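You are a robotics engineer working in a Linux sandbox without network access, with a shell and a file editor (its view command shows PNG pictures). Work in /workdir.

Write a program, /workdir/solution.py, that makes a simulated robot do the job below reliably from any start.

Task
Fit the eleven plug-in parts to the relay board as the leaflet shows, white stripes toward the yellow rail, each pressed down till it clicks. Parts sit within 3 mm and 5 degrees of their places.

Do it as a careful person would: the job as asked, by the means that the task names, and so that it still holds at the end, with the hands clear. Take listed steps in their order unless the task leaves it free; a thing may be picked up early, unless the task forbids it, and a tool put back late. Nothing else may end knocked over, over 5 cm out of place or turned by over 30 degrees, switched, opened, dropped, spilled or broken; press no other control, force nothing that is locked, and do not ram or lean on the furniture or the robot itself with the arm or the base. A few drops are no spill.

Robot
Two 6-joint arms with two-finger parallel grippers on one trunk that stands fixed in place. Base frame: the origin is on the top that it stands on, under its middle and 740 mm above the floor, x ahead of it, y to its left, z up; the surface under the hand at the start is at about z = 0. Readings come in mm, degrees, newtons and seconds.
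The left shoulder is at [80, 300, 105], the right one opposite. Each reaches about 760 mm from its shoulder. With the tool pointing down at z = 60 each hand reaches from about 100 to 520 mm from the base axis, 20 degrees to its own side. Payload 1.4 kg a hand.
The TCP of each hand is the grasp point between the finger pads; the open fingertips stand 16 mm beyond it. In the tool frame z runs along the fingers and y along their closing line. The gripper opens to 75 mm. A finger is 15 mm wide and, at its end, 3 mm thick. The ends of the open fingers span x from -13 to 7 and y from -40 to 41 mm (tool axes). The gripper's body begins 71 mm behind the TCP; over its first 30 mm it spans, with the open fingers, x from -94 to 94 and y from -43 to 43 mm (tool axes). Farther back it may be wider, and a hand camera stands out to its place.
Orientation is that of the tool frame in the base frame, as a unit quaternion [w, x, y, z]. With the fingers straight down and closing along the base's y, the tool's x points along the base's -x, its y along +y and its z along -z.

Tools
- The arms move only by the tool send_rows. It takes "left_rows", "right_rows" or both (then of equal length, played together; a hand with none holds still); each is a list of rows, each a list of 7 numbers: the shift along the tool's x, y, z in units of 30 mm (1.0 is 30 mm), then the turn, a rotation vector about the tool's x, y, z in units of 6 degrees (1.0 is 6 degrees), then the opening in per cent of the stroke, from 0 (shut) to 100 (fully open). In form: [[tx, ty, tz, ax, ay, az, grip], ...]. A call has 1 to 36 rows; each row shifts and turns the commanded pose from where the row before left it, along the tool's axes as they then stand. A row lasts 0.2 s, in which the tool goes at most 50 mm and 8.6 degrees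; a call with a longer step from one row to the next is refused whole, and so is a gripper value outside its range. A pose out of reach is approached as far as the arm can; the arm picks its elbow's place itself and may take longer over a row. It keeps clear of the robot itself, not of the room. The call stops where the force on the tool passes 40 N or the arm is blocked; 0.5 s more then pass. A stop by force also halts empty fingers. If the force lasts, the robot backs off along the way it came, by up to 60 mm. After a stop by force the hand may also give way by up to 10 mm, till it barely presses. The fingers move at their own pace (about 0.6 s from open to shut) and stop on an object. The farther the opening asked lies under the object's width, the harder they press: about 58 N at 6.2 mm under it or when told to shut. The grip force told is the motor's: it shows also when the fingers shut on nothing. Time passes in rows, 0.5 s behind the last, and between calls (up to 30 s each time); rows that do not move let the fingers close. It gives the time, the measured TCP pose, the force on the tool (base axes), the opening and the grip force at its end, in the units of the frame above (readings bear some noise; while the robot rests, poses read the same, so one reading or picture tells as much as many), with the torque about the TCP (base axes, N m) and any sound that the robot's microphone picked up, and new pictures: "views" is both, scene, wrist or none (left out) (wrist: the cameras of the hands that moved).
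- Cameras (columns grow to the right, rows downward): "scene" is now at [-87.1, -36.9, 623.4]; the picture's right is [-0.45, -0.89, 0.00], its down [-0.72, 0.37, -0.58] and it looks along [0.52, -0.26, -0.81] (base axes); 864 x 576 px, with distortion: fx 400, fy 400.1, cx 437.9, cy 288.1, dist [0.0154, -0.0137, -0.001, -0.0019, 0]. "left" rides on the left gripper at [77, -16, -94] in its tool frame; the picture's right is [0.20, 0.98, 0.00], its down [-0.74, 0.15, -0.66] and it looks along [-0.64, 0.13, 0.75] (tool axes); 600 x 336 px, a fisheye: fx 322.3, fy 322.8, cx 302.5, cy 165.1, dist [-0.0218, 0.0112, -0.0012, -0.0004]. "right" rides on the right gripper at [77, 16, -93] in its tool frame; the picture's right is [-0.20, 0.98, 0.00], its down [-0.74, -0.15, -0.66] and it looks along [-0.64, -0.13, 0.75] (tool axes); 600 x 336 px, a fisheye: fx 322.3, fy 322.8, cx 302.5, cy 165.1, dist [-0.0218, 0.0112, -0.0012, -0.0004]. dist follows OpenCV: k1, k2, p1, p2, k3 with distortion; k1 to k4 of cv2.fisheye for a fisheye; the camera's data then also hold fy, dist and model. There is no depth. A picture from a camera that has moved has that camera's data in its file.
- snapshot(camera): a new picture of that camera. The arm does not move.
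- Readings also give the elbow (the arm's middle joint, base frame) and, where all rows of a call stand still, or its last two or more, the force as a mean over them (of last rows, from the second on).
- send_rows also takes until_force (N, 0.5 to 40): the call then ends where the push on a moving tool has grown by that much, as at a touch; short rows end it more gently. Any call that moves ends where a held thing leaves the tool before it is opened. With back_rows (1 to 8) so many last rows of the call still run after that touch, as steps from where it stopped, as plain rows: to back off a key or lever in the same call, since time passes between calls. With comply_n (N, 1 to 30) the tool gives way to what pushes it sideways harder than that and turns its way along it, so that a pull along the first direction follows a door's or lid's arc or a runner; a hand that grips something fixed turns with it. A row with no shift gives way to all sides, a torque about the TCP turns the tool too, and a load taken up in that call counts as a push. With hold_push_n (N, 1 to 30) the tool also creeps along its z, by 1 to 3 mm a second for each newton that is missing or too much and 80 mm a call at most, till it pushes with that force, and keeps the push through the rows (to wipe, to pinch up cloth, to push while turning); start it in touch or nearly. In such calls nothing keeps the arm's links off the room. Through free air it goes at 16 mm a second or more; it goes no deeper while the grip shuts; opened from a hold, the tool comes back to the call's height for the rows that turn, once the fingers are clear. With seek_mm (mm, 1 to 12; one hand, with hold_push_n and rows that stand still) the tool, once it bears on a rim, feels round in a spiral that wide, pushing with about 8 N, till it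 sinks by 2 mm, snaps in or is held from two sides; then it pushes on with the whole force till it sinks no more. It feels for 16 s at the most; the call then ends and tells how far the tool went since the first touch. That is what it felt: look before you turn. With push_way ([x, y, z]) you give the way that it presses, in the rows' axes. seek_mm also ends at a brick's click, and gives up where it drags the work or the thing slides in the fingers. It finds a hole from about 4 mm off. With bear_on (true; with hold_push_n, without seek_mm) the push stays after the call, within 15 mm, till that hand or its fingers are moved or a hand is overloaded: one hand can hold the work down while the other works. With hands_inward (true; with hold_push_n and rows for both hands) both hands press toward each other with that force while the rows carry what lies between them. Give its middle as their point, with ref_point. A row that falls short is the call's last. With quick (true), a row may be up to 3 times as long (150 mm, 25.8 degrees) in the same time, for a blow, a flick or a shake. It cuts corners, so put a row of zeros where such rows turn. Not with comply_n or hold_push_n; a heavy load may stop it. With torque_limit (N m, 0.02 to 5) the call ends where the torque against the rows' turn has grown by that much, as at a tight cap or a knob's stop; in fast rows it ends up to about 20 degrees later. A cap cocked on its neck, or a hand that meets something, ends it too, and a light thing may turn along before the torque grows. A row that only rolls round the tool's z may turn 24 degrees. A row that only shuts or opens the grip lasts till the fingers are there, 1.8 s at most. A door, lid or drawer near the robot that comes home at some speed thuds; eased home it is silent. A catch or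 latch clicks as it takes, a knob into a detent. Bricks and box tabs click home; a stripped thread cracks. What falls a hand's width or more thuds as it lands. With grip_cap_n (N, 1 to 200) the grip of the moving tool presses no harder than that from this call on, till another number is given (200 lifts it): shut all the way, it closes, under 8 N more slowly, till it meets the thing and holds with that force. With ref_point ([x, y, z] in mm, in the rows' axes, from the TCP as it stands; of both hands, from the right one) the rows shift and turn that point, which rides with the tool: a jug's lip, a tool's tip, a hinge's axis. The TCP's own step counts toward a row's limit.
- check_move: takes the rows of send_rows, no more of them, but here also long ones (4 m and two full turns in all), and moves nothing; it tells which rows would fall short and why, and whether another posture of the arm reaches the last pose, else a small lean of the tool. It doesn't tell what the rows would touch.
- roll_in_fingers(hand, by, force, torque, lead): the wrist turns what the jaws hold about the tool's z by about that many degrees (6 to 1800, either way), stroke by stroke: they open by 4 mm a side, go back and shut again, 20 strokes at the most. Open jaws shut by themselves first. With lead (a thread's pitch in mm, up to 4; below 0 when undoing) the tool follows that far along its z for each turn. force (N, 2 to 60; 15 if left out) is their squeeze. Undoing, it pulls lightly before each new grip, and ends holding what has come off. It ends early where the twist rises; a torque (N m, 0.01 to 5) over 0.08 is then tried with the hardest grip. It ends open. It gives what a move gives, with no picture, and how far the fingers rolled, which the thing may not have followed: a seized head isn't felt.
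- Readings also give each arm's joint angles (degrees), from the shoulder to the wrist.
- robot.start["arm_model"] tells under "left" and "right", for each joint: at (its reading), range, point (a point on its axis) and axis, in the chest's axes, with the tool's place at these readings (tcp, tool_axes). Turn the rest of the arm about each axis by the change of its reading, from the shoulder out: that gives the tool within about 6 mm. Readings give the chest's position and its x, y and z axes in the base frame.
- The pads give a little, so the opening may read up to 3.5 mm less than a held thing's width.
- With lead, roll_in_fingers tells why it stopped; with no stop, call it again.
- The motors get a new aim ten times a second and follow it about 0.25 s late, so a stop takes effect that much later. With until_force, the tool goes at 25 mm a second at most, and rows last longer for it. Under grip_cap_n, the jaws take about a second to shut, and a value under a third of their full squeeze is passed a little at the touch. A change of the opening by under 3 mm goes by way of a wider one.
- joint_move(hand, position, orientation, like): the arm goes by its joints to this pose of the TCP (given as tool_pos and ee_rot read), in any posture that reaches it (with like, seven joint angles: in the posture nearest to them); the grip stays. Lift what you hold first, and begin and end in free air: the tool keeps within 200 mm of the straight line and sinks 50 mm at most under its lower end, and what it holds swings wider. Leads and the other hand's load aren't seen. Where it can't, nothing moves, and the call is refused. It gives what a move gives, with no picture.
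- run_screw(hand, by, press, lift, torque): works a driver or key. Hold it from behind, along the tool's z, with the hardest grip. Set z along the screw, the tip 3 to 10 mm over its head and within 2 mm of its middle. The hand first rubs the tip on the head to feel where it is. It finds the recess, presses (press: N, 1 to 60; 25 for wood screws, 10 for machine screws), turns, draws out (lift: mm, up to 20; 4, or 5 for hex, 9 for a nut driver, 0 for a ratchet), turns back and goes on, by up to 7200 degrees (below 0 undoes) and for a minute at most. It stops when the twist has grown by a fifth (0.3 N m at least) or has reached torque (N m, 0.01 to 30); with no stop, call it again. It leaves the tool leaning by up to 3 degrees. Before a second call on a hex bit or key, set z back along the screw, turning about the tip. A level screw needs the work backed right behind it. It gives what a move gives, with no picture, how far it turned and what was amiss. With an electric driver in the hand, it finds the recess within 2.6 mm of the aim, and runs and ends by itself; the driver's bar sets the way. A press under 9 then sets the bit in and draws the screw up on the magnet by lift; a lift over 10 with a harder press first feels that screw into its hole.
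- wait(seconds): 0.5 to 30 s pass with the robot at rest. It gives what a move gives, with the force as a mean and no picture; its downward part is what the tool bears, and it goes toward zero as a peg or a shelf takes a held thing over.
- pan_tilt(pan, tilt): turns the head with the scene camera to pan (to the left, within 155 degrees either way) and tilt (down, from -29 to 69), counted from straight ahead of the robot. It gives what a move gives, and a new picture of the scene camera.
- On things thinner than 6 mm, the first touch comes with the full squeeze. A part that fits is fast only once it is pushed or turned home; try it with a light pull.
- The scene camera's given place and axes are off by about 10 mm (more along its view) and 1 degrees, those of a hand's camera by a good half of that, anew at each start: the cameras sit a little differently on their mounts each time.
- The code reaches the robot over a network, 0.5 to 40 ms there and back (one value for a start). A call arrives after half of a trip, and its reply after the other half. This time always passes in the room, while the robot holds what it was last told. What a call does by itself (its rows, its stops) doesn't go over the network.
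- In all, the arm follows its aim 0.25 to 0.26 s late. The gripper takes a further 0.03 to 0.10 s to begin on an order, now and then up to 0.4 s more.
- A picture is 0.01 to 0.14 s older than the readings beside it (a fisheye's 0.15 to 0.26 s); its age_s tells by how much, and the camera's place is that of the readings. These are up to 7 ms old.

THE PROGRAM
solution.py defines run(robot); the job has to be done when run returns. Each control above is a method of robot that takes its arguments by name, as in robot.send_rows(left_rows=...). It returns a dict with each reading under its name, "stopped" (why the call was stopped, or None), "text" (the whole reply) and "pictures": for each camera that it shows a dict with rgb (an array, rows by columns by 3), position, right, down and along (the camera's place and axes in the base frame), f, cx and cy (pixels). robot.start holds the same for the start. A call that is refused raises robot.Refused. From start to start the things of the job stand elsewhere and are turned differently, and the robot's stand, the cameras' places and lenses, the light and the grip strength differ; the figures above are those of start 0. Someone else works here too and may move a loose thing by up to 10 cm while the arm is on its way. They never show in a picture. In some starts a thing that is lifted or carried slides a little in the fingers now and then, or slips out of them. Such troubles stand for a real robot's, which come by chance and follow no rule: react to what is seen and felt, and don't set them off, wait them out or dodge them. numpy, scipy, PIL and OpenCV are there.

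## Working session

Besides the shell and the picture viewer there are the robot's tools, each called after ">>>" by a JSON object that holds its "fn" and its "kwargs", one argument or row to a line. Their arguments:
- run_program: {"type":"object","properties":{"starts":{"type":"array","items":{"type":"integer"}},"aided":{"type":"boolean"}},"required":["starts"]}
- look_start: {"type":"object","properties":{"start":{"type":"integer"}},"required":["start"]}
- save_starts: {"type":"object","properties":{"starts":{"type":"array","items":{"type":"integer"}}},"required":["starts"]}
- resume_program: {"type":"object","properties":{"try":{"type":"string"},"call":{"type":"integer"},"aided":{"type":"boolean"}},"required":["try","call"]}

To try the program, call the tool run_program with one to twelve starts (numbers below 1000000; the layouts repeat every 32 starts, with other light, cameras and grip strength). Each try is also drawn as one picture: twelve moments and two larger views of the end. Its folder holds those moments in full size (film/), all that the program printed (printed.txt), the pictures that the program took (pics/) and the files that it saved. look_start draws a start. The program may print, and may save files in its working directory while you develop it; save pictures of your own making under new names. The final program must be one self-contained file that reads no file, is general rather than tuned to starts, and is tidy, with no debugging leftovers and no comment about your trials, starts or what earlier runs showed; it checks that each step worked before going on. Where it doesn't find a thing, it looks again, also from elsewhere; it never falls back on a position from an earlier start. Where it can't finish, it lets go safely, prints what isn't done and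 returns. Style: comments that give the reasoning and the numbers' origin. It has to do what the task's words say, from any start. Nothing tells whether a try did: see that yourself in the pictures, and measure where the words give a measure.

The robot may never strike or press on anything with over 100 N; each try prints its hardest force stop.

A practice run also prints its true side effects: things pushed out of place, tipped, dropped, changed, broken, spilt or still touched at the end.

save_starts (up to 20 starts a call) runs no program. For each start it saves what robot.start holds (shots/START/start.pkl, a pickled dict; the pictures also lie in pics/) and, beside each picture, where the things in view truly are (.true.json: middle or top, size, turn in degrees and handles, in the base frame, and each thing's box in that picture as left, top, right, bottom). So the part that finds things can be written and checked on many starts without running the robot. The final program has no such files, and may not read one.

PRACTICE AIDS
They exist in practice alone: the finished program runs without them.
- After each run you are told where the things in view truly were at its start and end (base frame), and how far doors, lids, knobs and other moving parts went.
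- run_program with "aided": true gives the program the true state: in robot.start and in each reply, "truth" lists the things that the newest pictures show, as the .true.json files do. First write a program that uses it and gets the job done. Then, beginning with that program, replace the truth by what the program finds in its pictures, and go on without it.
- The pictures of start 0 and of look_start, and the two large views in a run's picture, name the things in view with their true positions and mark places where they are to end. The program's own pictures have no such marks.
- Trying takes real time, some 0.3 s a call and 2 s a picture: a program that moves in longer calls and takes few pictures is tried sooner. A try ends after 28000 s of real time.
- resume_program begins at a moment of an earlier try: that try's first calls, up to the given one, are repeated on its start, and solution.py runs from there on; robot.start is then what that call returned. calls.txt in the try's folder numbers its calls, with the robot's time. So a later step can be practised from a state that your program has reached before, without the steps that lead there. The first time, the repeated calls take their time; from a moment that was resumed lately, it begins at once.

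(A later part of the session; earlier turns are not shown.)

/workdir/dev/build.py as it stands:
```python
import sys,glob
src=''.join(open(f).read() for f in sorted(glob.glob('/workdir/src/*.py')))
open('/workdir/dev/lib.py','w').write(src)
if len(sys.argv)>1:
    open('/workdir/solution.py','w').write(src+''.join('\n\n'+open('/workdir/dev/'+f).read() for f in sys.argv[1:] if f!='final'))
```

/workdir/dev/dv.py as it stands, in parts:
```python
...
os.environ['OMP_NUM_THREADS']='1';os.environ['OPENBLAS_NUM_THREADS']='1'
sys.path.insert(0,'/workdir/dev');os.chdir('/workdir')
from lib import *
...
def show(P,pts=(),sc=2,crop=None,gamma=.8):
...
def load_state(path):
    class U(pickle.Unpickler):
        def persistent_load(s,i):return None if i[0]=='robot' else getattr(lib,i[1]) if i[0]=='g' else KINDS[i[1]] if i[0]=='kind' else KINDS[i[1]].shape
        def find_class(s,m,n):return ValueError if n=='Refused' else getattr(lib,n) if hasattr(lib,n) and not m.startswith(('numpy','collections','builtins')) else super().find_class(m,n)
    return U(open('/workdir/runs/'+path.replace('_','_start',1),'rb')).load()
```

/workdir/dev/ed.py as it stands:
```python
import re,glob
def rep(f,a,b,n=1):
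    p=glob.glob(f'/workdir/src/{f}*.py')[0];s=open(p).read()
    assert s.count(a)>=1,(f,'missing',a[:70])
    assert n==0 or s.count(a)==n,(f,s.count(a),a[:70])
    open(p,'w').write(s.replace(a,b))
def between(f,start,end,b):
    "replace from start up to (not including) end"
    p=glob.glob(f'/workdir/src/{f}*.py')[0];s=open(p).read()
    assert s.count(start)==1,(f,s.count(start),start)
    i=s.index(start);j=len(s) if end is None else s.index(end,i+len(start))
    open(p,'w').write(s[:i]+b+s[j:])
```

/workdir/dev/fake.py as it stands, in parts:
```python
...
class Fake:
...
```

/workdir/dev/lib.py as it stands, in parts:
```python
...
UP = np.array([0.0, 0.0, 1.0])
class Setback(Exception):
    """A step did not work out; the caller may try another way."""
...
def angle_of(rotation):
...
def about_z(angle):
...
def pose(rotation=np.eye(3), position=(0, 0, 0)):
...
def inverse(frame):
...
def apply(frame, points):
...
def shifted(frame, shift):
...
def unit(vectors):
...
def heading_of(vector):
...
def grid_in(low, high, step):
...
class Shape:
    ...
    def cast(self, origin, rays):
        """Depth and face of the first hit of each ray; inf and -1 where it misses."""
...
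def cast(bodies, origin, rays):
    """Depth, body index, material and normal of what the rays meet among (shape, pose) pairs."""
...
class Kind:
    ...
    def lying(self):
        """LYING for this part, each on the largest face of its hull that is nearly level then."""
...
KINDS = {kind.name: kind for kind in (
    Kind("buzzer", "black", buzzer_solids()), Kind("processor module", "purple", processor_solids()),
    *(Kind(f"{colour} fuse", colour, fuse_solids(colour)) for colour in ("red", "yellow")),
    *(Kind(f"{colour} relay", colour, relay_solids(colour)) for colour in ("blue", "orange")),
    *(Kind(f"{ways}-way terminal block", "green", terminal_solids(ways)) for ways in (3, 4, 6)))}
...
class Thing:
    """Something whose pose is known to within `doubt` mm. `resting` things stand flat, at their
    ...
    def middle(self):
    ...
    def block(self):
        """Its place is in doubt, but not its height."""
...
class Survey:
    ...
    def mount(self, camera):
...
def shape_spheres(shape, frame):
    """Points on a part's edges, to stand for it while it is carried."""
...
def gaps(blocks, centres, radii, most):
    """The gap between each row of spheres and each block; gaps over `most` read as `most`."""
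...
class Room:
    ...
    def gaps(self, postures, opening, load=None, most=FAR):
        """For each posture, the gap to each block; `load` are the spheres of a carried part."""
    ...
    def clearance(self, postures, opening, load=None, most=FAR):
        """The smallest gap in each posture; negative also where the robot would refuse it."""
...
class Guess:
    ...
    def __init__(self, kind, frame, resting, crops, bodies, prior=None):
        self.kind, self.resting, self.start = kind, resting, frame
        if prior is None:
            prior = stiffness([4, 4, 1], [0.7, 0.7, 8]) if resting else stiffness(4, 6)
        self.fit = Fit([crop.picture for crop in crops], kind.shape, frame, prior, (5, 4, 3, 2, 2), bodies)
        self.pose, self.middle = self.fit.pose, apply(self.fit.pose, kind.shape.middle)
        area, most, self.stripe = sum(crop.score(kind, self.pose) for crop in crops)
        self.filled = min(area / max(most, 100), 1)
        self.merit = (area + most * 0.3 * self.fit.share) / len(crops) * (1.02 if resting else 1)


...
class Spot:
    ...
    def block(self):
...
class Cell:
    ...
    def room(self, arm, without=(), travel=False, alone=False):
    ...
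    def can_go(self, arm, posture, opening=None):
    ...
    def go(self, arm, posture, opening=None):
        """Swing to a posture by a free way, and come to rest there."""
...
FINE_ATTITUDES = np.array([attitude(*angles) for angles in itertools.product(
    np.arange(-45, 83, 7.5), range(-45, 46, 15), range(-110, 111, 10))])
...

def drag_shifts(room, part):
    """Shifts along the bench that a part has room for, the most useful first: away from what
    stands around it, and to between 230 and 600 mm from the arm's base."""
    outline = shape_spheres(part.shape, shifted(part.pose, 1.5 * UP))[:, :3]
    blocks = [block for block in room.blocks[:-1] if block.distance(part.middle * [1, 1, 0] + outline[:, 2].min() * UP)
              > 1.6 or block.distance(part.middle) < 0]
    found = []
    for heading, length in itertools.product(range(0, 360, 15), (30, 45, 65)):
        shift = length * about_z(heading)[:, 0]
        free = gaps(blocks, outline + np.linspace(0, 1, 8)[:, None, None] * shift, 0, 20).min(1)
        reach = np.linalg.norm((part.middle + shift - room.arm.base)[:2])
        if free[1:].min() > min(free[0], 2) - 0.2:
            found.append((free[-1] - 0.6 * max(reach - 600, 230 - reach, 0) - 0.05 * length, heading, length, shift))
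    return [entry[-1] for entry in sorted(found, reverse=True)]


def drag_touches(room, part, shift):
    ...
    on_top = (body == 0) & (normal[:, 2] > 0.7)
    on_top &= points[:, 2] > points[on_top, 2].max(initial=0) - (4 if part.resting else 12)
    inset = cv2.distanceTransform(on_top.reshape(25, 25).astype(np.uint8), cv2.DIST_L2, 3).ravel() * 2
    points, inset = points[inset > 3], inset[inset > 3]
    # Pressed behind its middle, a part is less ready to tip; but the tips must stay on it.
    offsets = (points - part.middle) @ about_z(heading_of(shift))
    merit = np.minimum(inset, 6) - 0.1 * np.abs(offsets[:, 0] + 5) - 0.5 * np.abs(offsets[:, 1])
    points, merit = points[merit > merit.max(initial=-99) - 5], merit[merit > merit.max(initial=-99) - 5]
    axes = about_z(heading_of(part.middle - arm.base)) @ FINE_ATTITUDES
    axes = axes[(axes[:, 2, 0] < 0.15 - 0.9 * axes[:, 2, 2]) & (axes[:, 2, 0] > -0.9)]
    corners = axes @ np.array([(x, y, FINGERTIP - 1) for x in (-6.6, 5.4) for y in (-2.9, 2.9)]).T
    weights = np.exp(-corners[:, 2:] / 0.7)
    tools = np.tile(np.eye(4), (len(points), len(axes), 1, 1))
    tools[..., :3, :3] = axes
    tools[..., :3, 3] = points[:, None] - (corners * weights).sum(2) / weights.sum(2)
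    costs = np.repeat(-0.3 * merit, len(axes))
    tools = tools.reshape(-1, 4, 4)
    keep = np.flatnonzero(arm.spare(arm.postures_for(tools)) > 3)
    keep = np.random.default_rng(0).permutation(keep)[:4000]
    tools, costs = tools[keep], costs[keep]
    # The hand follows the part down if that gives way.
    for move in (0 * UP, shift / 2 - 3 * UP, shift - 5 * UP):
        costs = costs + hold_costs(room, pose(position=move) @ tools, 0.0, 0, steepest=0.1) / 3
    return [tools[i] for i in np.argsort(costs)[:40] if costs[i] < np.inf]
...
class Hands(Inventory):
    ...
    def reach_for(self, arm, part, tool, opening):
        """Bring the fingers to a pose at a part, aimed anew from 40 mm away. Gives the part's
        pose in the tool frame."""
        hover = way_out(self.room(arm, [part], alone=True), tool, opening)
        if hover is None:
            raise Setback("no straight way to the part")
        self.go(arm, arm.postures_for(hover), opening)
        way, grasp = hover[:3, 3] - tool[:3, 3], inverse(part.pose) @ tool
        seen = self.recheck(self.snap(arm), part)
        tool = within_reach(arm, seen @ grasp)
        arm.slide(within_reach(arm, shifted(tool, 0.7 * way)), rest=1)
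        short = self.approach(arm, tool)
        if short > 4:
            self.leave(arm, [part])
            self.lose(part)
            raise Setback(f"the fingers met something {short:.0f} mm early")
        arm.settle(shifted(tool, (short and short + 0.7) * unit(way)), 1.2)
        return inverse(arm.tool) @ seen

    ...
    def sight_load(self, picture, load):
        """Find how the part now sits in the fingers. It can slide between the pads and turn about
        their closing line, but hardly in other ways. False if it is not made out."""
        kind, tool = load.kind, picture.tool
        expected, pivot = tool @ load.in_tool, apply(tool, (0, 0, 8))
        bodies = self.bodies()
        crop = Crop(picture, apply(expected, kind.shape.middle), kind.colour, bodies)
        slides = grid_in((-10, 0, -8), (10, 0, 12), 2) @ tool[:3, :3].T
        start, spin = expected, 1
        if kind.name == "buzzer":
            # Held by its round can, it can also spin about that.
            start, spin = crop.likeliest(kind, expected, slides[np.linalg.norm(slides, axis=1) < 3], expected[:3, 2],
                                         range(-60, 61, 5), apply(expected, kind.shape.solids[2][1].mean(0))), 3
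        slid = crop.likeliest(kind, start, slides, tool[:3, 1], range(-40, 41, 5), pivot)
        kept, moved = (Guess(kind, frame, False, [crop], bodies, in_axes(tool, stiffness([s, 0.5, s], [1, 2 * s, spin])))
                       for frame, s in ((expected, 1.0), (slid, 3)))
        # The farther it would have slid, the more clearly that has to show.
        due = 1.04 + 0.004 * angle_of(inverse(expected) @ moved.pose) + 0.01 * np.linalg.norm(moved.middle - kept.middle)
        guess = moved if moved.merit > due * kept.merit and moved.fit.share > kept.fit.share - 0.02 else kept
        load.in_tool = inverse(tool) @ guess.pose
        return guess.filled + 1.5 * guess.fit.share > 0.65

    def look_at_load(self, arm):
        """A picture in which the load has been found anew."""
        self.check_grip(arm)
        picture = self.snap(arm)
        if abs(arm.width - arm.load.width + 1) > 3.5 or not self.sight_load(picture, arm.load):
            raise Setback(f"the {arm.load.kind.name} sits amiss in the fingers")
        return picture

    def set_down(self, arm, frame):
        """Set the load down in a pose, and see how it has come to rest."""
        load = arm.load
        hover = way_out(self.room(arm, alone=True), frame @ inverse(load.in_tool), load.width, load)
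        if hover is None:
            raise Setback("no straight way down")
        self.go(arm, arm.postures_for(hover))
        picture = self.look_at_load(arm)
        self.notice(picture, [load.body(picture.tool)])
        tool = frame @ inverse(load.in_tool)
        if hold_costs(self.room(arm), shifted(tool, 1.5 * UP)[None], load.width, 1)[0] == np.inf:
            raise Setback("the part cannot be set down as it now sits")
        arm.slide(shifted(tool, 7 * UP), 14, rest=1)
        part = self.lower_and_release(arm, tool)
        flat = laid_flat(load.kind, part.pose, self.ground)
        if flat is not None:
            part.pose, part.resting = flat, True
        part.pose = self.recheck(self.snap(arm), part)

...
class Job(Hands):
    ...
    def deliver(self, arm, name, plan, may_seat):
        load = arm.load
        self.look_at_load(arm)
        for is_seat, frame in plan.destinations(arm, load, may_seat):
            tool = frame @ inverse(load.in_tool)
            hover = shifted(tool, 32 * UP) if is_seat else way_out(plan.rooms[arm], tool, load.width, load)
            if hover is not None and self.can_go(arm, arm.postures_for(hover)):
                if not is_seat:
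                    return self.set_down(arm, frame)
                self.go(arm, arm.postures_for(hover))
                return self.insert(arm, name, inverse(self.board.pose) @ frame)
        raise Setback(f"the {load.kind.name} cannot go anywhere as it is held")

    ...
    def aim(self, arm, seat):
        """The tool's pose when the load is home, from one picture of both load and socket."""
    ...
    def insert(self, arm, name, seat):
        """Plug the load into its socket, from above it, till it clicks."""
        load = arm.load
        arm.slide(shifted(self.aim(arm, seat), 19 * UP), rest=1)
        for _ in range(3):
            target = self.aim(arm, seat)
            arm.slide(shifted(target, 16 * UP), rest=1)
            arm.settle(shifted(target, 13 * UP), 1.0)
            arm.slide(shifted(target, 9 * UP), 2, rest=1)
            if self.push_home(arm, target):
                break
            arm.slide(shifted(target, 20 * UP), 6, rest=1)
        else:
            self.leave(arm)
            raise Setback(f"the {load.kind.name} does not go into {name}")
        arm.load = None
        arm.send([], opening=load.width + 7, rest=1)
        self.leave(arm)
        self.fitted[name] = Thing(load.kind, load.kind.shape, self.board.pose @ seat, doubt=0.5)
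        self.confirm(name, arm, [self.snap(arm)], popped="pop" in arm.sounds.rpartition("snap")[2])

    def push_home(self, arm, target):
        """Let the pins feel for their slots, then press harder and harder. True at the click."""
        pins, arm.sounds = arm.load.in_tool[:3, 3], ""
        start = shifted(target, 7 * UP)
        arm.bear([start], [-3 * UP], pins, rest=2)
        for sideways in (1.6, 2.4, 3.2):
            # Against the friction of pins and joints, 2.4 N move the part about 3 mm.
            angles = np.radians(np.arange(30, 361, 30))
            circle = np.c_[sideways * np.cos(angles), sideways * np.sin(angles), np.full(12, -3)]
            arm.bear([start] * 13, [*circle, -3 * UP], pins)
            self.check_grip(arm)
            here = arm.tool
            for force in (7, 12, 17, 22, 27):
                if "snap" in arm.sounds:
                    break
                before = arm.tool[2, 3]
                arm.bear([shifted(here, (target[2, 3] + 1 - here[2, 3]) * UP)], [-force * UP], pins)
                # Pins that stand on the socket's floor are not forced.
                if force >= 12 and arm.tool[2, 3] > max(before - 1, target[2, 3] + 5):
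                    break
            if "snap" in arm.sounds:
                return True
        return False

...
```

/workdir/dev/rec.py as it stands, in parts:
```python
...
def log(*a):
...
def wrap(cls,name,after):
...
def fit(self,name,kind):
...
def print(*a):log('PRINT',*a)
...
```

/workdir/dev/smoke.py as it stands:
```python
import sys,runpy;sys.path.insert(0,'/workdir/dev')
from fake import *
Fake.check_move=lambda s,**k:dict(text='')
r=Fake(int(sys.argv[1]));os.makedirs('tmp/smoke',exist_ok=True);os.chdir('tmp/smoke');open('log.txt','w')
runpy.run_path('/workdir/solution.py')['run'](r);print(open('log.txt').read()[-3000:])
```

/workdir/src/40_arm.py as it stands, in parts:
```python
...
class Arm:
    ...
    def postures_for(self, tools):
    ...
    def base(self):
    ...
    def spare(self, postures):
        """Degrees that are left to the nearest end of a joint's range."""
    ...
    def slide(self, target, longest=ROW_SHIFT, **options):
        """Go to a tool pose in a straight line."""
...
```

```bash
cd /workdir; export OMP_NUM_THREADS=1 OPENBLAS_NUM_THREADS=1; cat > tmp/e.py <<'E'
import sys;sys.path.insert(0,'/workdir/dev')
from ed import *
between('72','def drag_shifts(','    axes = about_z(heading_of(part.middle - arm.base)) @ FINE_ATTITUDES\n    axes = axes[','''def drag_points(part, shift):
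    """Points on a part's top at which fingertips can draw it along a shift, and their merits."""
    eye = part.middle + 900 * UP
    rays = unit(part.middle + grid_in((-24, -24, 0), (24, 24, 0), 2) - eye)
    depth, body, _, normal = cast([part.body], eye, rays)
    points = eye + rays * depth[:, None]
    on_top = (body == 0) & (normal[:, 2] > 0.7)
    if on_top.any():
        on_top &= points[:, 2] > np.percentile(points[on_top, 2], 60) - (4 if part.resting else 12)
    inset = cv2.distanceTransform(on_top.reshape(25, 25).astype(np.uint8), cv2.DIST_L2, 3).ravel() * 2
    points, inset = points[inset > 3], inset[inset > 3]
    # The bench's friction (about 0.6) slants the line of the force. Where that line meets the
    # bench beyond the part's feet, the part tips over instead of sliding.
    corners = apply(part.pose, part.shape.hull)
    level = corners[:, 2].min()
    feet = corners[corners[:, 2] < level + 1.5, None] + grid_in((-0.2, -0.2, 0), (0.2, 0.2, 0), 1)
    sides = ConvexHull(feet.reshape(-1, 3)[:, :2]).equations
    met = points[:, :2] + 0.6 * (points[:, 2:] - level) * unit(shift)[:2]
    beyond = (met @ sides[:, :2].T + sides[:, 2]).max(1)
    return points, np.minimum(inset, 6) - np.clip(beyond + 5, 0, 9) - 0.15 * np.linalg.norm(met - part.middle[:2], axis=1)


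def drag_shifts(room, part):
    """Shifts along the bench that a part has room for, the most useful first: away from what
    stands around it, and to between 230 and 600 mm from the arm's base."""
    outline = shape_spheres(part.shape, shifted(part.pose, 1.5 * UP))[:, :3]
    blocks = [block for block in room.blocks[:-1] if block.distance(part.middle * [1, 1, 0] + outline[:, 2].min() * UP)
              > 1.6 or block.distance(part.middle) < 0]
    found = []
    for heading in range(0, 360, 15):
        way = about_z(heading)[:, 0]
        steadiness = drag_points(part, way)[1].max(initial=-20)
        for length in (30, 45, 65):
            free = gaps(blocks, outline + np.linspace(0, length, 8)[:, None, None] * way, 0, 20).min(1)
            reach = np.linalg.norm((part.middle + length * way - room.arm.base)[:2])
            if free[1:].min() > min(free[0], 2) - 0.2:
                merit = free[-1] + 3 * steadiness - 0.6 * max(reach - 600, 230 - reach, 0) - 0.05 * length
                found.append((merit, heading, length, length * way))
    return [entry[-1] for entry in sorted(found, reverse=True)]


def drag_touches(room, part, shift):
    """Tool poses in which the shut fingertips bear on a part's top and can make the shift."""
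    arm, (points, merit) = room.arm, drag_points(part, shift)
    points, merit = points[merit > merit.max(initial=-99) - 5], merit[merit > merit.max(initial=-99) - 5]
''')
rep('72','costs = np.repeat(-0.3 * merit, len(axes))','costs = np.repeat(-0.5 * merit, len(axes))')
# load sighting
rep('52','''        self.filled = min(area / max(most, 100), 1)
''','''        self.filled, self.telling = min(area / max(most, 100), 1), most / len(crops)
''')
between('78','        # The farther it would have slid','    def look_at_load','''        # The farther it would have slid, the more clearly that has to show.
        angle, distance = angle_of(inverse(expected) @ moved.pose), np.linalg.norm(moved.middle - kept.middle)
        due = max((0.04 + 0.004 * angle + 0.01 * distance) * kept.merit, angle + 8 * distance)
        guess = moved if moved.merit > kept.merit + due and moved.fit.share > kept.fit.share - 0.02 else kept
        load.in_tool = inverse(tool) @ guess.pose
        # With its own colour behind it, too little of a part stands out to speak against it.
        return guess.filled + 1.5 * guess.fit.share > 0.65 or guess.telling < 200

''')
rep('78','''    def set_down(self, arm, frame):
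''','''    def show_load(self, arm):
        """Carry the load to the nearest place where the camera sees no board behind it, and find
        it anew there."""
        start, load = arm.tool, arm.load
        eye = (start @ self.survey.mount(arm.hand))[:3, 3]
        rays = unit(apply(start @ load.in_tool, load.kind.shape.hull) - eye)
        for shift in sorted(grid_in((-240, -240, 30), (240, 240, 90), 30), key=np.linalg.norm):
            posture = arm.postures_for(shifted(start, shift))
            if ((cast([self.board.body], eye + shift, rays)[1] < 0).all() and arm.spare(posture) > 3
                    and self.room(arm, travel=True).clearance(posture[None], load.width, load.spheres)[0] > 10
                    and self.can_go(arm, posture)):
                self.go(arm, posture)
                self.look_at_load(arm)
                return

    def set_down(self, arm, frame):
''')
between('82','''                self.go(arm, arm.postures_for(hover))
                return self.insert''','        raise Setback(f"the {load.kind.name} cannot go anywhere','''                return self.insert(arm, name, inverse(self.board.pose) @ frame)
''')
between('82','''        """Plug the load into its socket, from above it''','''            target = self.aim(arm, seat)
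''','''        """Plug the load into its socket till it clicks."""
        load = arm.load
        for attempt in range(3):
            # A green part that has slid in the fingers does not show that over the green board.
            if attempt and load.kind.colour == "green":
                self.show_load(arm)
            if not attempt or load.kind.colour == "green":
                self.go(arm, arm.postures_for(shifted(self.board.pose @ seat @ inverse(load.in_tool), 32 * UP)))
                arm.slide(shifted(self.aim(arm, seat), 19 * UP), rest=1)
''')
rep('82','''            here = arm.tool
            for force''','''            here = arm.tool
            # What sinks past the seat without a click is beside the socket.
            if here[2, 3] < target[2, 3] - 1.5 and "snap" not in arm.sounds:
                break
            for force''')
E
python3 tmp/e.py; sed -n '/def insert/,/def push_home/p' src/82*; python3 dev/build.py rec.py
cat > tmp/d2.py <<'E'
import sys;sys.path.insert(0,'/workdir/dev')
from dv import *
k=KINDS['processor module']
c=load_state('026_10/state159.pkl')[0];arm=c.arms['right'];room=c.room(arm,alone=True,without=c.spots)
for way,yaw,x in ((0,-108,790),(1,-96,777),(2,-96,777),(5,-94,759),(1,-80,733)):
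    R=about_z(yaw)@k.lying[way];T=pose(R,np.array([x,-233,0])-[*(R@k.shape.middle)[:2],(k.shape.hull@R[2]).min()])
    p=Thing(k,k.shape,T,True,1);t=time.time();S=drag_shifts(room,p)
    print(way,'%.2f'%(time.time()-t))
    for s in S[:12:3]:
        D=drag_touches(room,p,s);print('   ',s,len(D),drag_points(p,s)[1].max(),D and (apply(D[0],(0,0,16))-p.middle,D[0][:3,2]))
E
python3 tmp/d2.py
```

```text
    def insert(self, arm, name, seat):
        """Plug the load into its socket till it clicks."""
        load = arm.load
        for attempt in range(3):
            # A green part that has slid in the fingers does not show that over the green board.
            if attempt and load.kind.colour == "green":
                self.show_load(arm)
            if not attempt or load.kind.colour == "green":
                self.go(arm, arm.postures_for(shifted(self.board.pose @ seat @ inverse(load.in_tool), 32 * UP)))
                arm.slide(shifted(self.aim(arm, seat), 19 * UP), rest=1)
            target = self.aim(arm, seat)
            arm.slide(shifted(target, 16 * UP), rest=1)
            arm.settle(shifted(target, 13 * UP), 1.0)
            arm.slide(shifted(target, 9 * UP), 2, rest=1)
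            if self.push_home(arm, target):
                break
            arm.slide(shifted(target, 20 * UP), 6, rest=1)
        else:
            self.leave(arm)
            raise Setback(f"the {load.kind.name} does not go into {name}")
        arm.load = None
        arm.send([], opening=load.width + 7, rest=1)
        self.leave(arm)
        self.fitted[name] = Thing(load.kind, load.kind.shape, self.board.pose @ seat, doubt=0.5)
        self.confirm(name, arm, [self.snap(arm)], popped="pop" in arm.sounds.rpartition("snap")[2])

    def push_home(self, arm, target):
0 0.10
    [-56.29 -32.5    0.  ] 40 5.451347860256026 (array([10.71, 13.65, 13.06]), array([ 0.87,  0.34, -0.37]))
    [-65.   0.   0.] 40 1.5558632159687353 (array([13.01, -2.36, 15.54]), array([ 0.87,  0.34, -0.37]))
    [-32.5  -56.29   0.  ] 40 5.859578981871066 (array([ 6.75, 15.63, 13.06]), array([ 0.87,  0.34, -0.37]))
    [-22.5  -38.97   0.  ] 40 5.859578981871069 (array([ 6.75, 15.63, 13.06]), array([ 0.87,  0.34, -0.37]))
1 0.09
    [-65.   0.   0.] 40 5.073933352488308 (array([10.69, -0.69, 10.39]), array([ 0.81,  0.33, -0.48]))
    [-45.96 -45.96   0.  ] 40 4.716001322227535 (array([ 6.71,  1.29, 14.29]), array([ 0.81,  0.33, -0.48]))
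    [-45.   0.   0.] 40 5.073933352488308 (array([10.69, -0.69, 10.39]), array([ 0.81,  0.33, -0.48]))
    [-25.98 -15.     0.  ] 40 4.982909562114927 (array([10.69,  1.29, 10.39]), array([ 0.81,  0.33, -0.48]))
2 0.10
    [-45.96 -45.96   0.  ] 40 3.0020631171695893 (array([10.66,  5.23, 14.29]), array([ 0.81,  0.33, -0.48]))
    [-62.79 -16.82   0.  ] 40 -1.5983312738803774 (array([ 8.68, -2.66, 14.29]), array([ 0.81,  0.33, -0.48]))
    [-31.82 -31.82   0.  ] 40 3.002063117169578 (array([12.37, 11.95, 16.34]), array([ 0.96,  0.09, -0.26]))
    [-11.65 -43.47   0.  ] 40 5.675078621415802 (array([ 6.63,  9.93, 15.2 ]), array([ 0.92,  0.08, -0.38]))
5 0.12
    [-62.79 -16.82   0.  ] 40 4.837086101027687 (array([ 8.32, -2.37,  8.26]), array([ 0.86,  0.08, -0.5 ]))
    [-56.29 -32.5    0.  ] 40 4.9424556967703 (array([ 6.89, 16.36,  8.82]), array([ 0.81,  0.34, -0.48]))
    [-45.   0.   0.] 40 4.383874983770096 (array([ 9.21, -6.87,  9.08]), array([ 0.86,  0.08, -0.5 ]))
    [-31.82 -31.82   0.  ] 40 5.34723364453489 (array([9. , 8.2, 8.9]), array([ 0.86,  0.08, -0.5 ]))
1 0.10
    [-65.   0.   0.] 40 5.073933352488308 (array([10.53, -0.35,  9.99]), array([ 0.79,  0.08, -0.61]))
    [-56.29 -32.5    0.  ] 40 4.982909562114894 (array([10.41,  2.82,  9.99]), array([ 0.79,  0.08, -0.61]))
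    [-45.   0.   0.] 40 5.073933352488308 (array([10.53, -0.35,  9.99]), array([ 0.79,  0.08, -0.61]))
    [-38.97 -22.5    0.  ] 40 4.982909562114911 (array([10.41,  2.82,  9.99]), array([ 0.79,  0.08, -0.61]))
```

```bash
cd /workdir; export OMP_NUM_THREADS=1 OPENBLAS_NUM_THREADS=1; cat > tmp/e.py <<'E'
import sys;sys.path.insert(0,'/workdir/dev')
from ed import *
rep('78','''        if short > 4:
''','''        # Shut fingers, which are to drag the part, may as well bear on pins that stand up.
        if short > (4 if opening else 8):
''')
E
python3 tmp/e.py; cat >> dev/rec.py <<'E'
wrap(Hands,'show_load',lambda s,r,a:log('  shown',s.robot.n))
E
python3 dev/build.py rec.py; rm -rf tmp/smoke; timeout 100 python3 dev/smoke.py 3 2>&1 | tail -5
```

```text
 X 112 45 calibrate the right hand's camera cannot make out the board
PRINT setback at getting ready: the right hand's camera cannot make out the board
PRINT not fitted: BZ1 (buzzer), U1 (processor module), F1 (red fuse), F2 (yellow fuse), K1 (blue relay), K2 (orange relay), K3 (orange relay), K4 (blue relay), X1 (3-way terminal block), X2 (6-way terminal block), X3 (4-way terminal block)
== end cpu 46
```

>>> {"fn": "run_program", "kwargs": {
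  "starts": [32,13,10,53,15,19],
  "aided": true
}}

```text
start 32: the program ran to its end; ended at 2222 s after 1114 calls; force stops 0; side effects: none; picture: runs/027_start32/film.png
truly, at the start (base frame, mm): blue relay middle [231.0, -101.0, 19.0], turned 160.0 degrees; orange relay middle [473.0, -132.0, 19.0], turned -178.0 degrees; orange relay middle [359.0, 140.0, 19.0], turned -80.0 degrees; blue relay middle [538.0, -545.0, 19.0], turned -112.0 degrees; red fuse middle [211.0, -27.0, 5.0], turned -118.0 degrees; yellow fuse middle [386.0, -443.0, 9.0], turned 86.0 degrees; processor module middle [465.0, -698.0, 13.0], turned -38.0 degrees; plug-in buzzer middle [463.0, -197.0, 16.0], turned 47.0 degrees; three-way terminal block middle [344.0, -440.0, 17.0], turned -149.0 degrees; six-way terminal block middle [329.0, -723.0, 13.0], turned -167.0 degrees; four-way terminal block middle [130.0, 91.0, 13.0], turned -64.0 degrees; kitting block middle [325.0, -570.0, 6.0], turned -90.0 degrees; kitting block middle [325.0, -30.0, 6.0], turned -90.0 degrees
truly, at the end (base frame, mm): blue relay middle [381.0, -366.0, 45.0], turned -90.0 degrees; orange relay middle [381.0, -266.0, 45.0], turned -90.0 degrees; orange relay middle [381.0, -316.0, 45.0], turned -90.0 degrees; blue relay middle [381.0, -216.0, 45.0], turned -90.0 degrees; red fuse middle [329.0, -216.0, 40.0], turned 90.0 degrees; yellow fuse middle [329.0, -272.0, 40.0], turned 90.0 degrees; processor module middle [329.0, -336.0, 39.0], turned -91.0 degrees; plug-in buzzer middle [323.0, -398.0, 41.0], turned -90.0 degrees; three-way terminal block middle [278.0, -216.0, 39.0], turned -90.0 degrees; six-way terminal block middle [278.0, -276.0, 39.0], turned -90.0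 degrees; four-way terminal block middle [278.0, -340.0, 39.0], turned -89.0 degrees; kitting block middle [327.0, -571.0, 6.0], turned -90.0 degrees

start 13: the program ran to its end; ended at 962 s after 549 calls; force stops 0; side effects: none; picture: runs/027_start13/film.png
truly, at the start (base frame, mm): blue relay middle [114.0, -131.0, 19.0], turned -79.0 degrees; orange relay middle [251.0, 234.0, 19.0], turned -49.0 degrees; orange relay middle [324.0, -56.0, 23.0], turned 83.0 degrees; blue relay middle [183.0, -274.0, 19.0], turned -116.0 degrees; red fuse middle [441.0, -25.0, 5.0], turned -161.0 degrees; yellow fuse middle [326.0, -575.0, 5.0], turned -172.0 degrees; processor module middle [476.0, -465.0, 13.0], turned 172.0 degrees; plug-in buzzer middle [129.0, -14.0, 16.0], turned 29.0 degrees; three-way terminal block middle [353.0, -646.0, 13.0], turned -154.0 degrees; six-way terminal block middle [441.0, -271.0, 13.0], turned -128.0 degrees; four-way terminal block middle [328.0, 230.0, 13.0], turned -63.0 degrees; kitting block middle [278.0, -458.0, 6.0], turned -93.0 degrees; kitting block middle [325.0, 70.0, 6.0], turned -90.0 degrees; leaflet middle [619.0, -108.0, 133.0], turned -86.0 degrees
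truly, at the end (base frame, mm): blue relay middle [381.0, -266.0, 46.0], turned -90.0 degrees; orange relay middle [381.0, -216.0, 45.0], turned -90.0 degrees; orange relay middle [381.0, -166.0, 45.0], turned -90.0 degrees; blue relay middle [381.0, -116.0, 45.0], turned -90.0 degrees; red fuse middle [329.0, -116.0, 40.0], turned 90.0 degrees; yellow fuse middle [329.0, -172.0, 40.0], turned 90.0 degrees; processor module middle [329.0, -236.0, 39.0], turned -91.0 degrees; plug-in buzzer middle [323.0, -298.0, 41.0], turned -90.0 degrees; three-way terminal block middle [278.0, -116.0, 39.0], turned -90.0 degrees; six-way terminal block middle [278.0, -176.0, 39.0], turned -90.0 degrees; four-way terminal block middle [278.0, -240.0, 39.0], turned -90.0 degrees; kitting block middle [278.0, -458.0, 6.0], turned -93.0 degrees

start 10: the program ran to its end; ended at 1077 s after 566 calls; force stops 0; side effects: none; picture: runs/027_start10/film.png
truly, at the start (base frame, mm): blue relay middle [202.0, 151.0, 19.0], turned -15.0 degrees; orange relay middle [115.0, 47.0, 19.0], turned 175.0 degrees; orange relay middle [252.0, 137.0, 19.0], turned 37.0 degrees; blue relay middle [511.0, -553.0, 19.0], turned -18.0 degrees; red fuse middle [333.0, -66.0, 9.0], turned 51.0 degrees; yellow fuse middle [386.0, -392.0, 5.0], turned 14.0 degrees; processor module middle [790.0, -233.0, 13.0], turned -108.0 degrees; plug-in buzzer middle [339.0, 140.0, 16.0], turned 139.0 degrees; three-way terminal block middle [419.0, -331.0, 13.0], turned 121.0 degrees; six-way terminal block middle [560.0, -484.0, 13.0], turned -140.0 degrees; four-way terminal block middle [336.0, 65.0, 13.0], turned 40.0 degrees; kitting block middle [633.0, -385.0, 6.0], turned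 -45.0 degrees; kitting block middle [227.0, -48.0, 6.0], turned -39.0 degrees; leaflet middle [656.0, -7.0, 133.0], turned -39.0 degrees
truly, at the end (base frame, mm): blue relay middle [528.0, -201.0, 45.0], turned -45.0 degrees; orange relay middle [493.0, -166.0, 45.0], turned -45.0 degrees; orange relay middle [457.0, -130.0, 45.0], turned -45.0 degrees; blue relay middle [422.0, -95.0, 45.0], turned -45.0 degrees; red fuse middle [385.0, -132.0, 40.0], turned 135.0 degrees; yellow fuse middle [425.0, -171.0, 40.0], turned 135.0 degrees; processor module middle [470.0, -217.0, 39.0], turned -45.0 degrees; plug-in buzzer middle [510.0, -265.0, 41.0], turned -46.0 degrees; three-way terminal block middle [349.0, -168.0, 39.0], turned -44.0 degrees; six-way terminal block middle [392.0, -211.0, 39.0], turned -45.0 degrees; four-way terminal block middle [437.0, -256.0, 39.0], turned -45.0 degrees

start 53: the program ran to its end; ended at 1977 s after 875 calls; force stops 0; side effects: none; picture: runs/027_start53/film.png
truly, at the start (base frame, mm): blue relay middle [96.0, 69.0, 19.0], turned 105.0 degrees; orange relay middle [297.0, 203.0, 19.0], turned 127.0 degrees; orange relay middle [420.0, -14.0, 19.0], turned -173.0 degrees; blue relay middle [399.0, -325.0, 19.0], turned -124.0 degrees; red fuse middle [312.0, -88.0, 7.0], turned 101.0 degrees; yellow fuse middle [815.0, -344.0, 5.0], turned -99.0 degrees; processor module middle [644.0, -249.0, 13.0], turned -153.0 degrees; plug-in buzzer middle [431.0, 91.0, 16.0], turned -169.0 degrees; three-way terminal block middle [448.0, -435.0, 13.0], turned -16.0 degrees; six-way terminal block middle [575.0, -295.0, 8.0], turned 101.0 degrees; four-way terminal block middle [252.0, -322.0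, 13.0], turned -114.0 degrees; kitting block middle [633.0, -385.0, 6.0], turned -45.0 degrees; kitting block middle [251.0, -4.0, 6.0], turned -45.0 degrees; leaflet middle [695.0, -79.0, 133.0], turned -41.0 degrees
truly, at the end (base frame, mm): blue relay middle [528.0, -202.0, 45.0], turned -45.0 degrees; orange relay middle [493.0, -166.0, 45.0], turned -45.0 degrees; orange relay middle [457.0, -131.0, 45.0], turned -45.0 degrees; blue relay middle [422.0, -95.0, 45.0], turned -45.0 degrees; red fuse middle [385.0, -132.0, 40.0], turned 135.0 degrees; yellow fuse middle [815.0, -344.0, 5.0], turned -99.0 degrees; processor module middle [470.0, -217.0, 39.0], turned -45.0 degrees; plug-in buzzer middle [510.0, -265.0, 41.0], turned -45.0 degrees; three-way terminal block middle [349.0, -168.0, 39.0], turned -45.0 degrees; six-way terminal block middle [392.0, -211.0, 39.0], turned -45.0 degrees; four-way terminal block middle [437.0, -256.0, 39.0], turned -45.0 degrees

start 15: the program ran to its end; ended at 2011 s after 955 calls; force stops 0; side effects: none; picture: runs/027_start15/film.png
truly, at the start (base frame, mm): blue relay middle [350.0, -36.0, 14.0], turned -126.0 degrees; orange relay middle [387.0, -12.0, 12.0], turned 137.0 degrees; orange relay middle [121.0, -199.0, 19.0], turned 100.0 degrees; blue relay middle [379.0, -337.0, 19.0], turned -24.0 degrees; red fuse middle [116.0, 117.0, 5.0], turned 82.0 degrees; yellow fuse middle [752.0, -464.0, 5.0], turned -88.0 degrees; processor module middle [567.0, -294.0, 15.0], turned 169.0 degrees; plug-in buzzer middle [521.0, -107.0, 16.0], turned -97.0 degrees; three-way terminal block middle [668.0, -266.0, 13.0], turned -27.0 degrees; six-way terminal block middle [655.0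, -227.0, 13.0], turned 33.0 degrees; four-way terminal block middle [258.0, -225.0, 13.0], turned -18.0 degrees; kitting block middle [633.0, -385.0, 6.0], turned -45.0 degrees; kitting block middle [252.0, 19.0, 6.0], turned -38.0 degrees; leaflet middle [649.0, 6.0, 133.0], turned -40.0 degrees
truly, at the end (base frame, mm): blue relay middle [528.0, -202.0, 45.0], turned -45.0 degrees; orange relay middle [457.0, -131.0, 45.0], turned -45.0 degrees; orange relay middle [493.0, -166.0, 45.0], turned -45.0 degrees; blue relay middle [422.0, -96.0, 45.0], turned -45.0 degrees; red fuse middle [385.0, -132.0, 40.0], turned 135.0 degrees; yellow fuse middle [425.0, -172.0, 40.0], turned 135.0 degrees; processor module middle [470.0, -217.0, 39.0], turned -45.0 degrees; plug-in buzzer middle [510.0, -265.0, 41.0], turned -45.0 degrees; three-way terminal block middle [349.0, -168.0, 39.0], turned -45.0 degrees; six-way terminal block middle [392.0, -211.0, 39.0], turned -45.0 degrees; four-way terminal block middle [437.0, -256.0, 39.0], turned -45.0 degrees

start 19: the program ran to its end; ended at 3184 s after 1450 calls; force stops 3, the hardest at 40 N; side effects: none; picture: runs/027_start19/film.png
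truly, at the start (base frame, mm): blue relay middle [275.0, -176.0, 14.0], turned 147.0 degrees; orange relay middle [397.0, -306.0, 19.0], turned 39.0 degrees; orange relay middle [281.0, 193.0, 19.0], turned 89.0 degrees; blue relay middle [764.0, -434.0, 19.0], turned 116.0 degrees; red fuse middle [160.0, -126.0, 5.0], turned 124.0 degrees; yellow fuse middle [592.0, -606.0, 5.0], turned -105.0 degrees; processor module middle [405.0, -439.0, 13.0], turned -78.0 degrees; plug-in buzzer middle [368.0, -260.0, 16.0], turned 16.0 degrees; three-way terminal block middle [679.0, -587.0, 13.0], turned -26.0 degrees; six-way terminal block middle [517.0, -357.0, 8.0], turned 33.0 degrees; four-way terminal block middle [227.0, -179.0, 13.0], turned -59.0 degrees; kitting block middle [633.0, -385.0, 6.0], turned -45.0 degrees; leaflet middle [615.0, -31.0, 133.0], turned -55.0 degrees; kitting block middle [251.0, -4.0, 6.0], turned -45.0 degrees
truly, at the end (base frame, mm): blue relay middle [422.0, -95.0, 45.0], turned -45.0 degrees; orange relay middle [458.0, -131.0, 45.0], turned -45.0 degrees; orange relay middle [493.0, -166.0, 45.0], turned -45.0 degrees; blue relay middle [528.0, -201.0, 45.0], turned -45.0 degrees; red fuse middle [385.0, -132.0, 40.0], turned 135.0 degrees; yellow fuse middle [425.0, -172.0, 40.0], turned 135.0 degrees; processor module middle [470.0, -217.0, 39.0], turned -45.0 degrees; plug-in buzzer middle [510.0, -265.0, 41.0], turned -46.0 degrees; three-way terminal block middle [349.0, -168.0, 39.0], turned -46.0 degrees; six-way terminal block middle [392.0, -211.0, 39.0], turned -45.0 degrees; four-way terminal block middle [437.0, -256.0, 39.0], turned -45.0 degrees
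```

```bash
cd /workdir; dev/lg.sh 027_start32 027_start13 027_start10 027_start53 027_start15 027_start19
```

```text
#### 027_start32
calibrated right 7 pic 13 [ 1.  2.  1.  7. 10.  2.  4.] [ 12
BZ1 c31 t74 pr 
U1 c74 t144 pr 
F1 c113 t202 pr calibrated left 5 pic 43 [0. 1. 2. 4. 1.] [ 17.  -10.5  -3.1
pl 
F2 c190 t336  X 219 54 pick the fingers closed to 0.0 mm, not 30.0 0.96/0.68/582
PRINT setback at F2: the fingers closed to 0.0 mm, not 30.0
  dragged 246 right [-11.6 -43.5   0. ] [ 0.
pr pr pr 
K1 c336 t608 pr 
K2 c386 t692 pr 
K3 c420 t741 pr 
K4 c465 t816 pr 
X1 c506 t890  X 514 108 pick the fingers met something 5 mm early 0.78/0.45/262
PRINT setback at X1: the fingers met something 5 mm early
pr pr 
X2 c580 t997 pr    ! 616 {'heard': 'pop'}
inspect 131 green [ 288.1 -287.    39. ] -> None
PRINT setback at X2: the 6-way terminal block is not seated in X2
PRINT no 6-way terminal block is to be found
X3 c744 t1366 pr 
X2 c776 t1412 PRINT no 6-way terminal block is to be found
X2 c893 t1675 PRINT no 6-way terminal block is to be found
X2 c1003 t1945 PRINT no 6-way terminal block is to be found
PRINT not fitted: X2 (6-way terminal block)
end c366 t 
#### 027_start13
calibrated right 7 pic 13 [1. 1. 2. 4. 3. 2. 8.] [ 8.3 -0.6 
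BZ1 c35 t89 pr 
U1 c69 t143 pr 
F1 c103 t198 calibrated left 5 pic 38 [1. 2. 2. 1. 1.] [14.8 -2.1 -4.5  0
pl 
F2 c159 t316 pr PRINT setback at F2: the yellow fuse cannot go anywhere as it is held
  aside 182 {} [  51.1 -593.     4.4]
pr pr 
K1 c245 t462 pr 
K2 c284 t526 pr 
K3 c321 t586 pr 
K4 c366 t661 pr   push 403 blue relay False 3:8.4 o3:8.4 7:7.8 12:7.3 o3:8.5 7:7.9 12:7.1 o3:8.3 7:7.6 12:7.1 end [ 4.3 -1.8  
X1 c422 t741 pr 
X2 c472 t838 pr 
X3 c498 t872 pl    ! 527 {'stopped': '2 (left hand): the arm was blocked; the commanded pose is now the measured one'}
   ! 533 {'stopped': '2 (left hand): the arm was blocked; the commanded pose is now the measured one'}
PRINT all eleven parts are fitted
end c156 t 
#### 027_start10
calibrated right 7 pic 13 [1. 4. 2. 2. 6. 1. 1.] [-22.1   0.
BZ1 c36 t99 calibrated left 5 pic 22 [0. 3. 1. 1. 2.] [-17.6   2.4  -3.1
pr 
U1 c94 t219   dragged 111 right [-56.3 -32.5   0. ] [ 0.
  rough 129 right
  aside 136 {'topple': False} [ 133.5 -134.    10.2]
pr 
F1 c177 t401 pr pr 
F2 c246 t515   rough 265 right
  aside 271 {'topple': False} [ 105.8 -119.6    2.6]
pr 
K1 c304 t639 pr 
K2 c342 t705 pr 
K3 c389 t797 pr 
K4 c426 t850 pr 
X1 c461 t892 pr 
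X2 c489 t932 pr 
X3 c534 t1021 pr PRINT all eleven parts are fitted
end c206 t 
#### 027_start53
calibrated right 7 pic 13 [1. 6. 1. 5. 0. 5. 1.] [ 3.4  5.6 
BZ1 c35 t90 calibrated left 5 pic 22 [0. 3. 9. 2. 4.] [ 7.9  8.6 -5.8 -0
pr pr 
U1 c115 t247   rough 129 right
  aside 136 {'topple': False} [128.3 -92.7  13.3]
pr 
F1 c173 t363   rough 191 left
  aside 198 {'topple': False} [ 159.1 -110.7    7.6]
pr 
F2 c233 t508 PRINT setback at F2: no way to get at the yellow fuse
PRINT setback at F2: no way to get at the yellow fuse
PRINT setback at F2: no way to get at the yellow fuse
PRINT setback at F2: no way to get at the yellow fuse
PRINT setback at F2: no way to get at the yellow fuse
PRINT setback at F2: no way to get at the yellow fuse
PRINT setback at F2: no way to get at the yellow fuse
PRINT setback at F2: no way to get at the yellow fuse
PRINT setback at F2: no way to get at the yellow fuse
PRINT setback at F2: no way to get at the yellow fuse
F2 c299 t703 PRINT setback at F2: no way to get at the yellow fuse
PRINT setback at F2: no way to get at the yellow fuse
PRINT setback at F2: no way to get at the yellow fuse
PRINT setback at F2: no way to get at the yellow fuse
PRINT setback at F2: no way to get at the yellow fuse
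PRINT setback at F2: no way to get at the yellow fuse
PRINT setback at F2: no way to get at the yellow fuse
PRINT setback at F2: no way to get at the yellow fuse
PRINT setback at F2: no way to get at the yellow fuse
PRINT setback at F2: no way to get at the yellow fuse
K1 c362 t892 pr 
K2 c402 t962 pr pr 
K3 c460 t1049 pr 
K4 c500 t1126 pr 
X1 c540 t1200 pr 
X2 c603 t1320   rough 614 right
  aside 621 {'topple': False} [ 177.5 -106.9    6.4]
pr pl pr 
X3 c710 t1527 pr 
F2 c744 t1583 PRINT setback at F2: no way to get at the yellow fuse
PRINT setback at F2: no way to get at the yellow fuse
PRINT setback at F2: no way to get at the yellow fuse
PRINT setback at F2: no way to get at the yellow fuse
PRINT setback at F2: no way to get at the yellow fuse
PRINT setback at F2: no way to get at the yellow fuse
PRINT setback at F2: no way to get at the yellow fuse
PRINT setback at F2: no way to get at the yellow fuse
PRINT setback at F2: no way to get at the yellow fuse
PRINT setback at F2: no way to get at the yellow fuse
F2 c807 t1769 PRINT setback at F2: no way to get at the yellow fuse
PRINT setback at F2: no way to get at the yellow fuse
PRINT setback at F2: no way to get at the yellow fuse
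PRINT setback at F2: no way to get at the yellow fuse
PRINT setback at F2: no way to get at the yellow fuse
PRINT setback at F2: no way to get at the yellow fuse
PRINT setback at F2: no way to get at the yellow fuse
PRINT setback at F2: no way to get at the yellow fuse
PRINT setback at F2: no way to get at the yellow fuse
PRINT setback at F2: no way to get at the yellow fuse
PRINT not fitted: F2 (yellow fuse)
end c584 t 
#### 027_start15
calibrated right 7 pic 13 [1. 6. 2. 2. 3. 2. 1.] [ 3.7 15.5 
BZ1 c36 t97 pr 
U1 c73 t146   rough 88 right
  aside 96 {'topple': False} [146.2 -68.   17.2]
pr 
F1 c134 t263 calibrated left 5 pic 39 [1. 7. 1. 3. 1.] [11.  16.6 -4.8  0
  rough 166 right
  aside 173 {'topple': False} [ 231.7 -139.1    3.7]
  rough 186 right
 X 186 45 put_aside no place to put the part 0.93/0.89/914
PRINT setback at F1: no place to put the part
  aside 193 {} [ 224.5 -134.5    2.5]
  rough 208 left
  aside 214 {'topple': False} [ 169.5 -114.1    6.1]
  rough 228 right
 X 228 51 put_aside no place to put the part 0.93/0.78/892
PRINT setback at F1: no place to put the part
  aside 235 {} [ 223.8 -135.4    3.5]
  rough 249 right
  aside 255 {'topple': False} [ 231.2 -141.5    4.8]
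  rough 273 left
  aside 281 {'topple': True} [ 237.2 -144.4   11.1]
  rough 295 right
  aside 301 {'topple': False} [ 167.1 -110.1    3.9]
  rough 318 left
  aside 326 {'topple': True} [ 238.8 -145.9   11.1]
pr pr 
F2 c390 t995   dragged 406 right [-56.3 -32.5   0. ] [ 0.
  dragged 426 right [-56.3 -32.5   0. ] [ 0.
  rough 446 right
  aside 452 {'topple': False} [ 235.5 -140.6    4.3]
pr 
K1 c492 t1201 pr 
K2 c528 t1262 pr pr pr 
K3 c626 t1431 pr pr 
K4 c680 t1509 pr  X 701 134 recheck the blue relay is not where it was 0.35/0.35/442
 X 701 134 set_down the blue relay is not where it was 0.35/0.35/442
PRINT setback at K4: the blue relay is not where it was
pr    ! 726 {'stopped': '30 (right hand): the held thing left the tool; the commanded pose is now the mea'}
 X 726 140 set_down the blue relay has slipped out 1.00/0.89/931
PRINT setback at K4: the blue relay has slipped out
inspect 142 blue [ 263.5 -452.5   12. ] -> None
pr pr 
X1 c801 t1721   rough 828 right
  aside 834 {'topple': False} [ 168.7 -105.6   11.1]
pr 
X2 c867 t1852   rough 878 right
  aside 885 {'topple': False} [ 169.5 -110.9   11.8]
pr 
X3 c922 t1955 pr PRINT all eleven parts are fitted
end c568 t 
#### 027_start19
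calibrated right 7 pic 13 [1. 6. 1. 2. 1. 1. 5.] [-15.1  12.
BZ1 c36 t100 pr 
U1 c80 t179 pr 
F1 c117 t232 pr PRINT setback at F1: the red fuse cannot be seated as it now sits
  aside 144 {} [ 102.1 -105.6   13.9]
pr  X 173 47 recheck the red fuse is not where it was 0.28/0.28/281
 X 173 47 pick the red fuse is not where it was 0.28/0.28/281
PRINT setback at F1: the red fuse is not where it was
 X 189 54 recheck the red fuse is not where it was 0.42/0.29/394
 X 189 54 pick the red fuse is not where it was 0.42/0.29/394
PRINT setback at F1: the red fuse is not where it was
pr  X 228 66 recheck the red fuse is not where it was -0.26/0.24/-148
 X 228 66 pick the red fuse is not where it was -0.26/0.24/-148
PRINT setback at F1: the red fuse is not where it was
 X 244 73 recheck the red fuse is not where it was 0.06/0.27/107
 X 244 73 pick the red fuse is not where it was 0.06/0.27/107
PRINT setback at F1: the red fuse is not where it was
pr pr 
F2 c311 t614 pr pr 
K1 c371 t709 pr pr 
K2 c439 t834 pr 
K3 c470 t880 calibrated left 5 pic 124 [1. 1. 2. 1. 1.] [-9.9 11.9 -3.9  
pr 
K4 c529 t1004   dragged 547 right [-46. -46.   0.] [ 0.9  
  dragged 562 right [-56.3 -32.5   0. ] [ 0.
  dragged 583 right [-56.3 -32.5   0. ] [ 0.
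  dragged 599 right [-56.3 -32.5   0. ] [ 0.
  dragged 619 right [-56.3 -32.5   0. ] [ 0.
   ! 635 {'stopped': '17 (right hand): the force on the tool passed its limit at 40 N (the readings ar'}
  dragged 637 right [-56.3 -32.5   0. ] [ 0.
  dragged 655 right [-43.5 -11.6   0. ] [ 0.
  dragged 677 right [-56.3 -32.5   0. ] [ 0.
  dragged 693 right [-56.3 -32.5   0. ] [ 0.
  dragged 714 right [-43.5 -11.6   0. ] [ 0.
K4 c714 t1476   dragged 732 right [-56.3 -32.5   0. ] [ 0.
   ! 754 {'stopped': '16 (right hand): the force on the tool passed its limit at 40 N (the readings ar'}
  dragged 756 right [-56.3 -32.5   0. ] [ 0.
   ! 776 {'stopped': '16 (right hand): the force on the tool passed its limit at 40 N (the readings ar'}
  dragged 778 right [-56.3 -32.5   0. ] [ 0.
inspect 182 blue [ 689.1 -480.2   10.2] -> None
  rough 817 right
  aside 826 {'topple': False} [ 161.8 -112.2   25.3]
  rough 855 left
  aside 861 {'topple': True} [136.9 130.6  23.9]
pr pr 
X1 c921 t1947 pr 
X2 c972 t2033   rough 983 right
  aside 989 {'topple': False} [ 139.7 -110.1    7. ]
pr  X 1026 230 recheck the 6-way terminal block is not where it was 0.51/0.24/497
 X 1026 230 pick the 6-way terminal block is not where it was 0.51/0.24/497
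PRINT setback at X2: the 6-way terminal block is not where it was
 X 1044 236 recheck the 6-way terminal block is not where it was 0.55/0.25/538
 X 1044 236 pick the 6-way terminal block is not where it was 0.55/0.25/538
PRINT setback at X2: the 6-way terminal block is not where it was
pr pr pr  X 1125 254 recheck the 6-way terminal block is not where it was 0.41/0.12/269
 X 1125 254 pick the 6-way terminal block is not where it was 0.41/0.12/269
PRINT setback at X2: the 6-way terminal block is not where it was
  rough 1144 right
 X 1144 259 put_aside no place to put the part 0.98/0.33/750
PRINT setback at X2: no place to put the part
  aside 1151 {} [ 138.8 -109.1   10.7]
  rough 1173 left
  aside 1180 {'topple': False} [ 142.6 -108.3   11.7]
X3 c1180 t2503 pr 
X2 c1211 t2547   rough 1232 right
 X 1232 274 put_aside no place to put the part 0.97/0.69/644
PRINT setback at X2: no place to put the part
  aside 1239 {} [ 135.1 -104.1   13.8]
  rough 1264 left
  aside 1272 {'topple': False} [ 142.  -114.8   12.9]
  rough 1292 right
  aside 1301 {'topple': True} [ 133.5 -105.6   17.9]
  rough 1321 right
  aside 1327 {'topple': False} [ 137.8 -104.4   13.3]
  rough 1349 left
  aside 1355 {'topple': True} [ 134.5 -113.5   14.9]
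pr pr pr PRINT all eleven parts are fitted
end c943 t 
```

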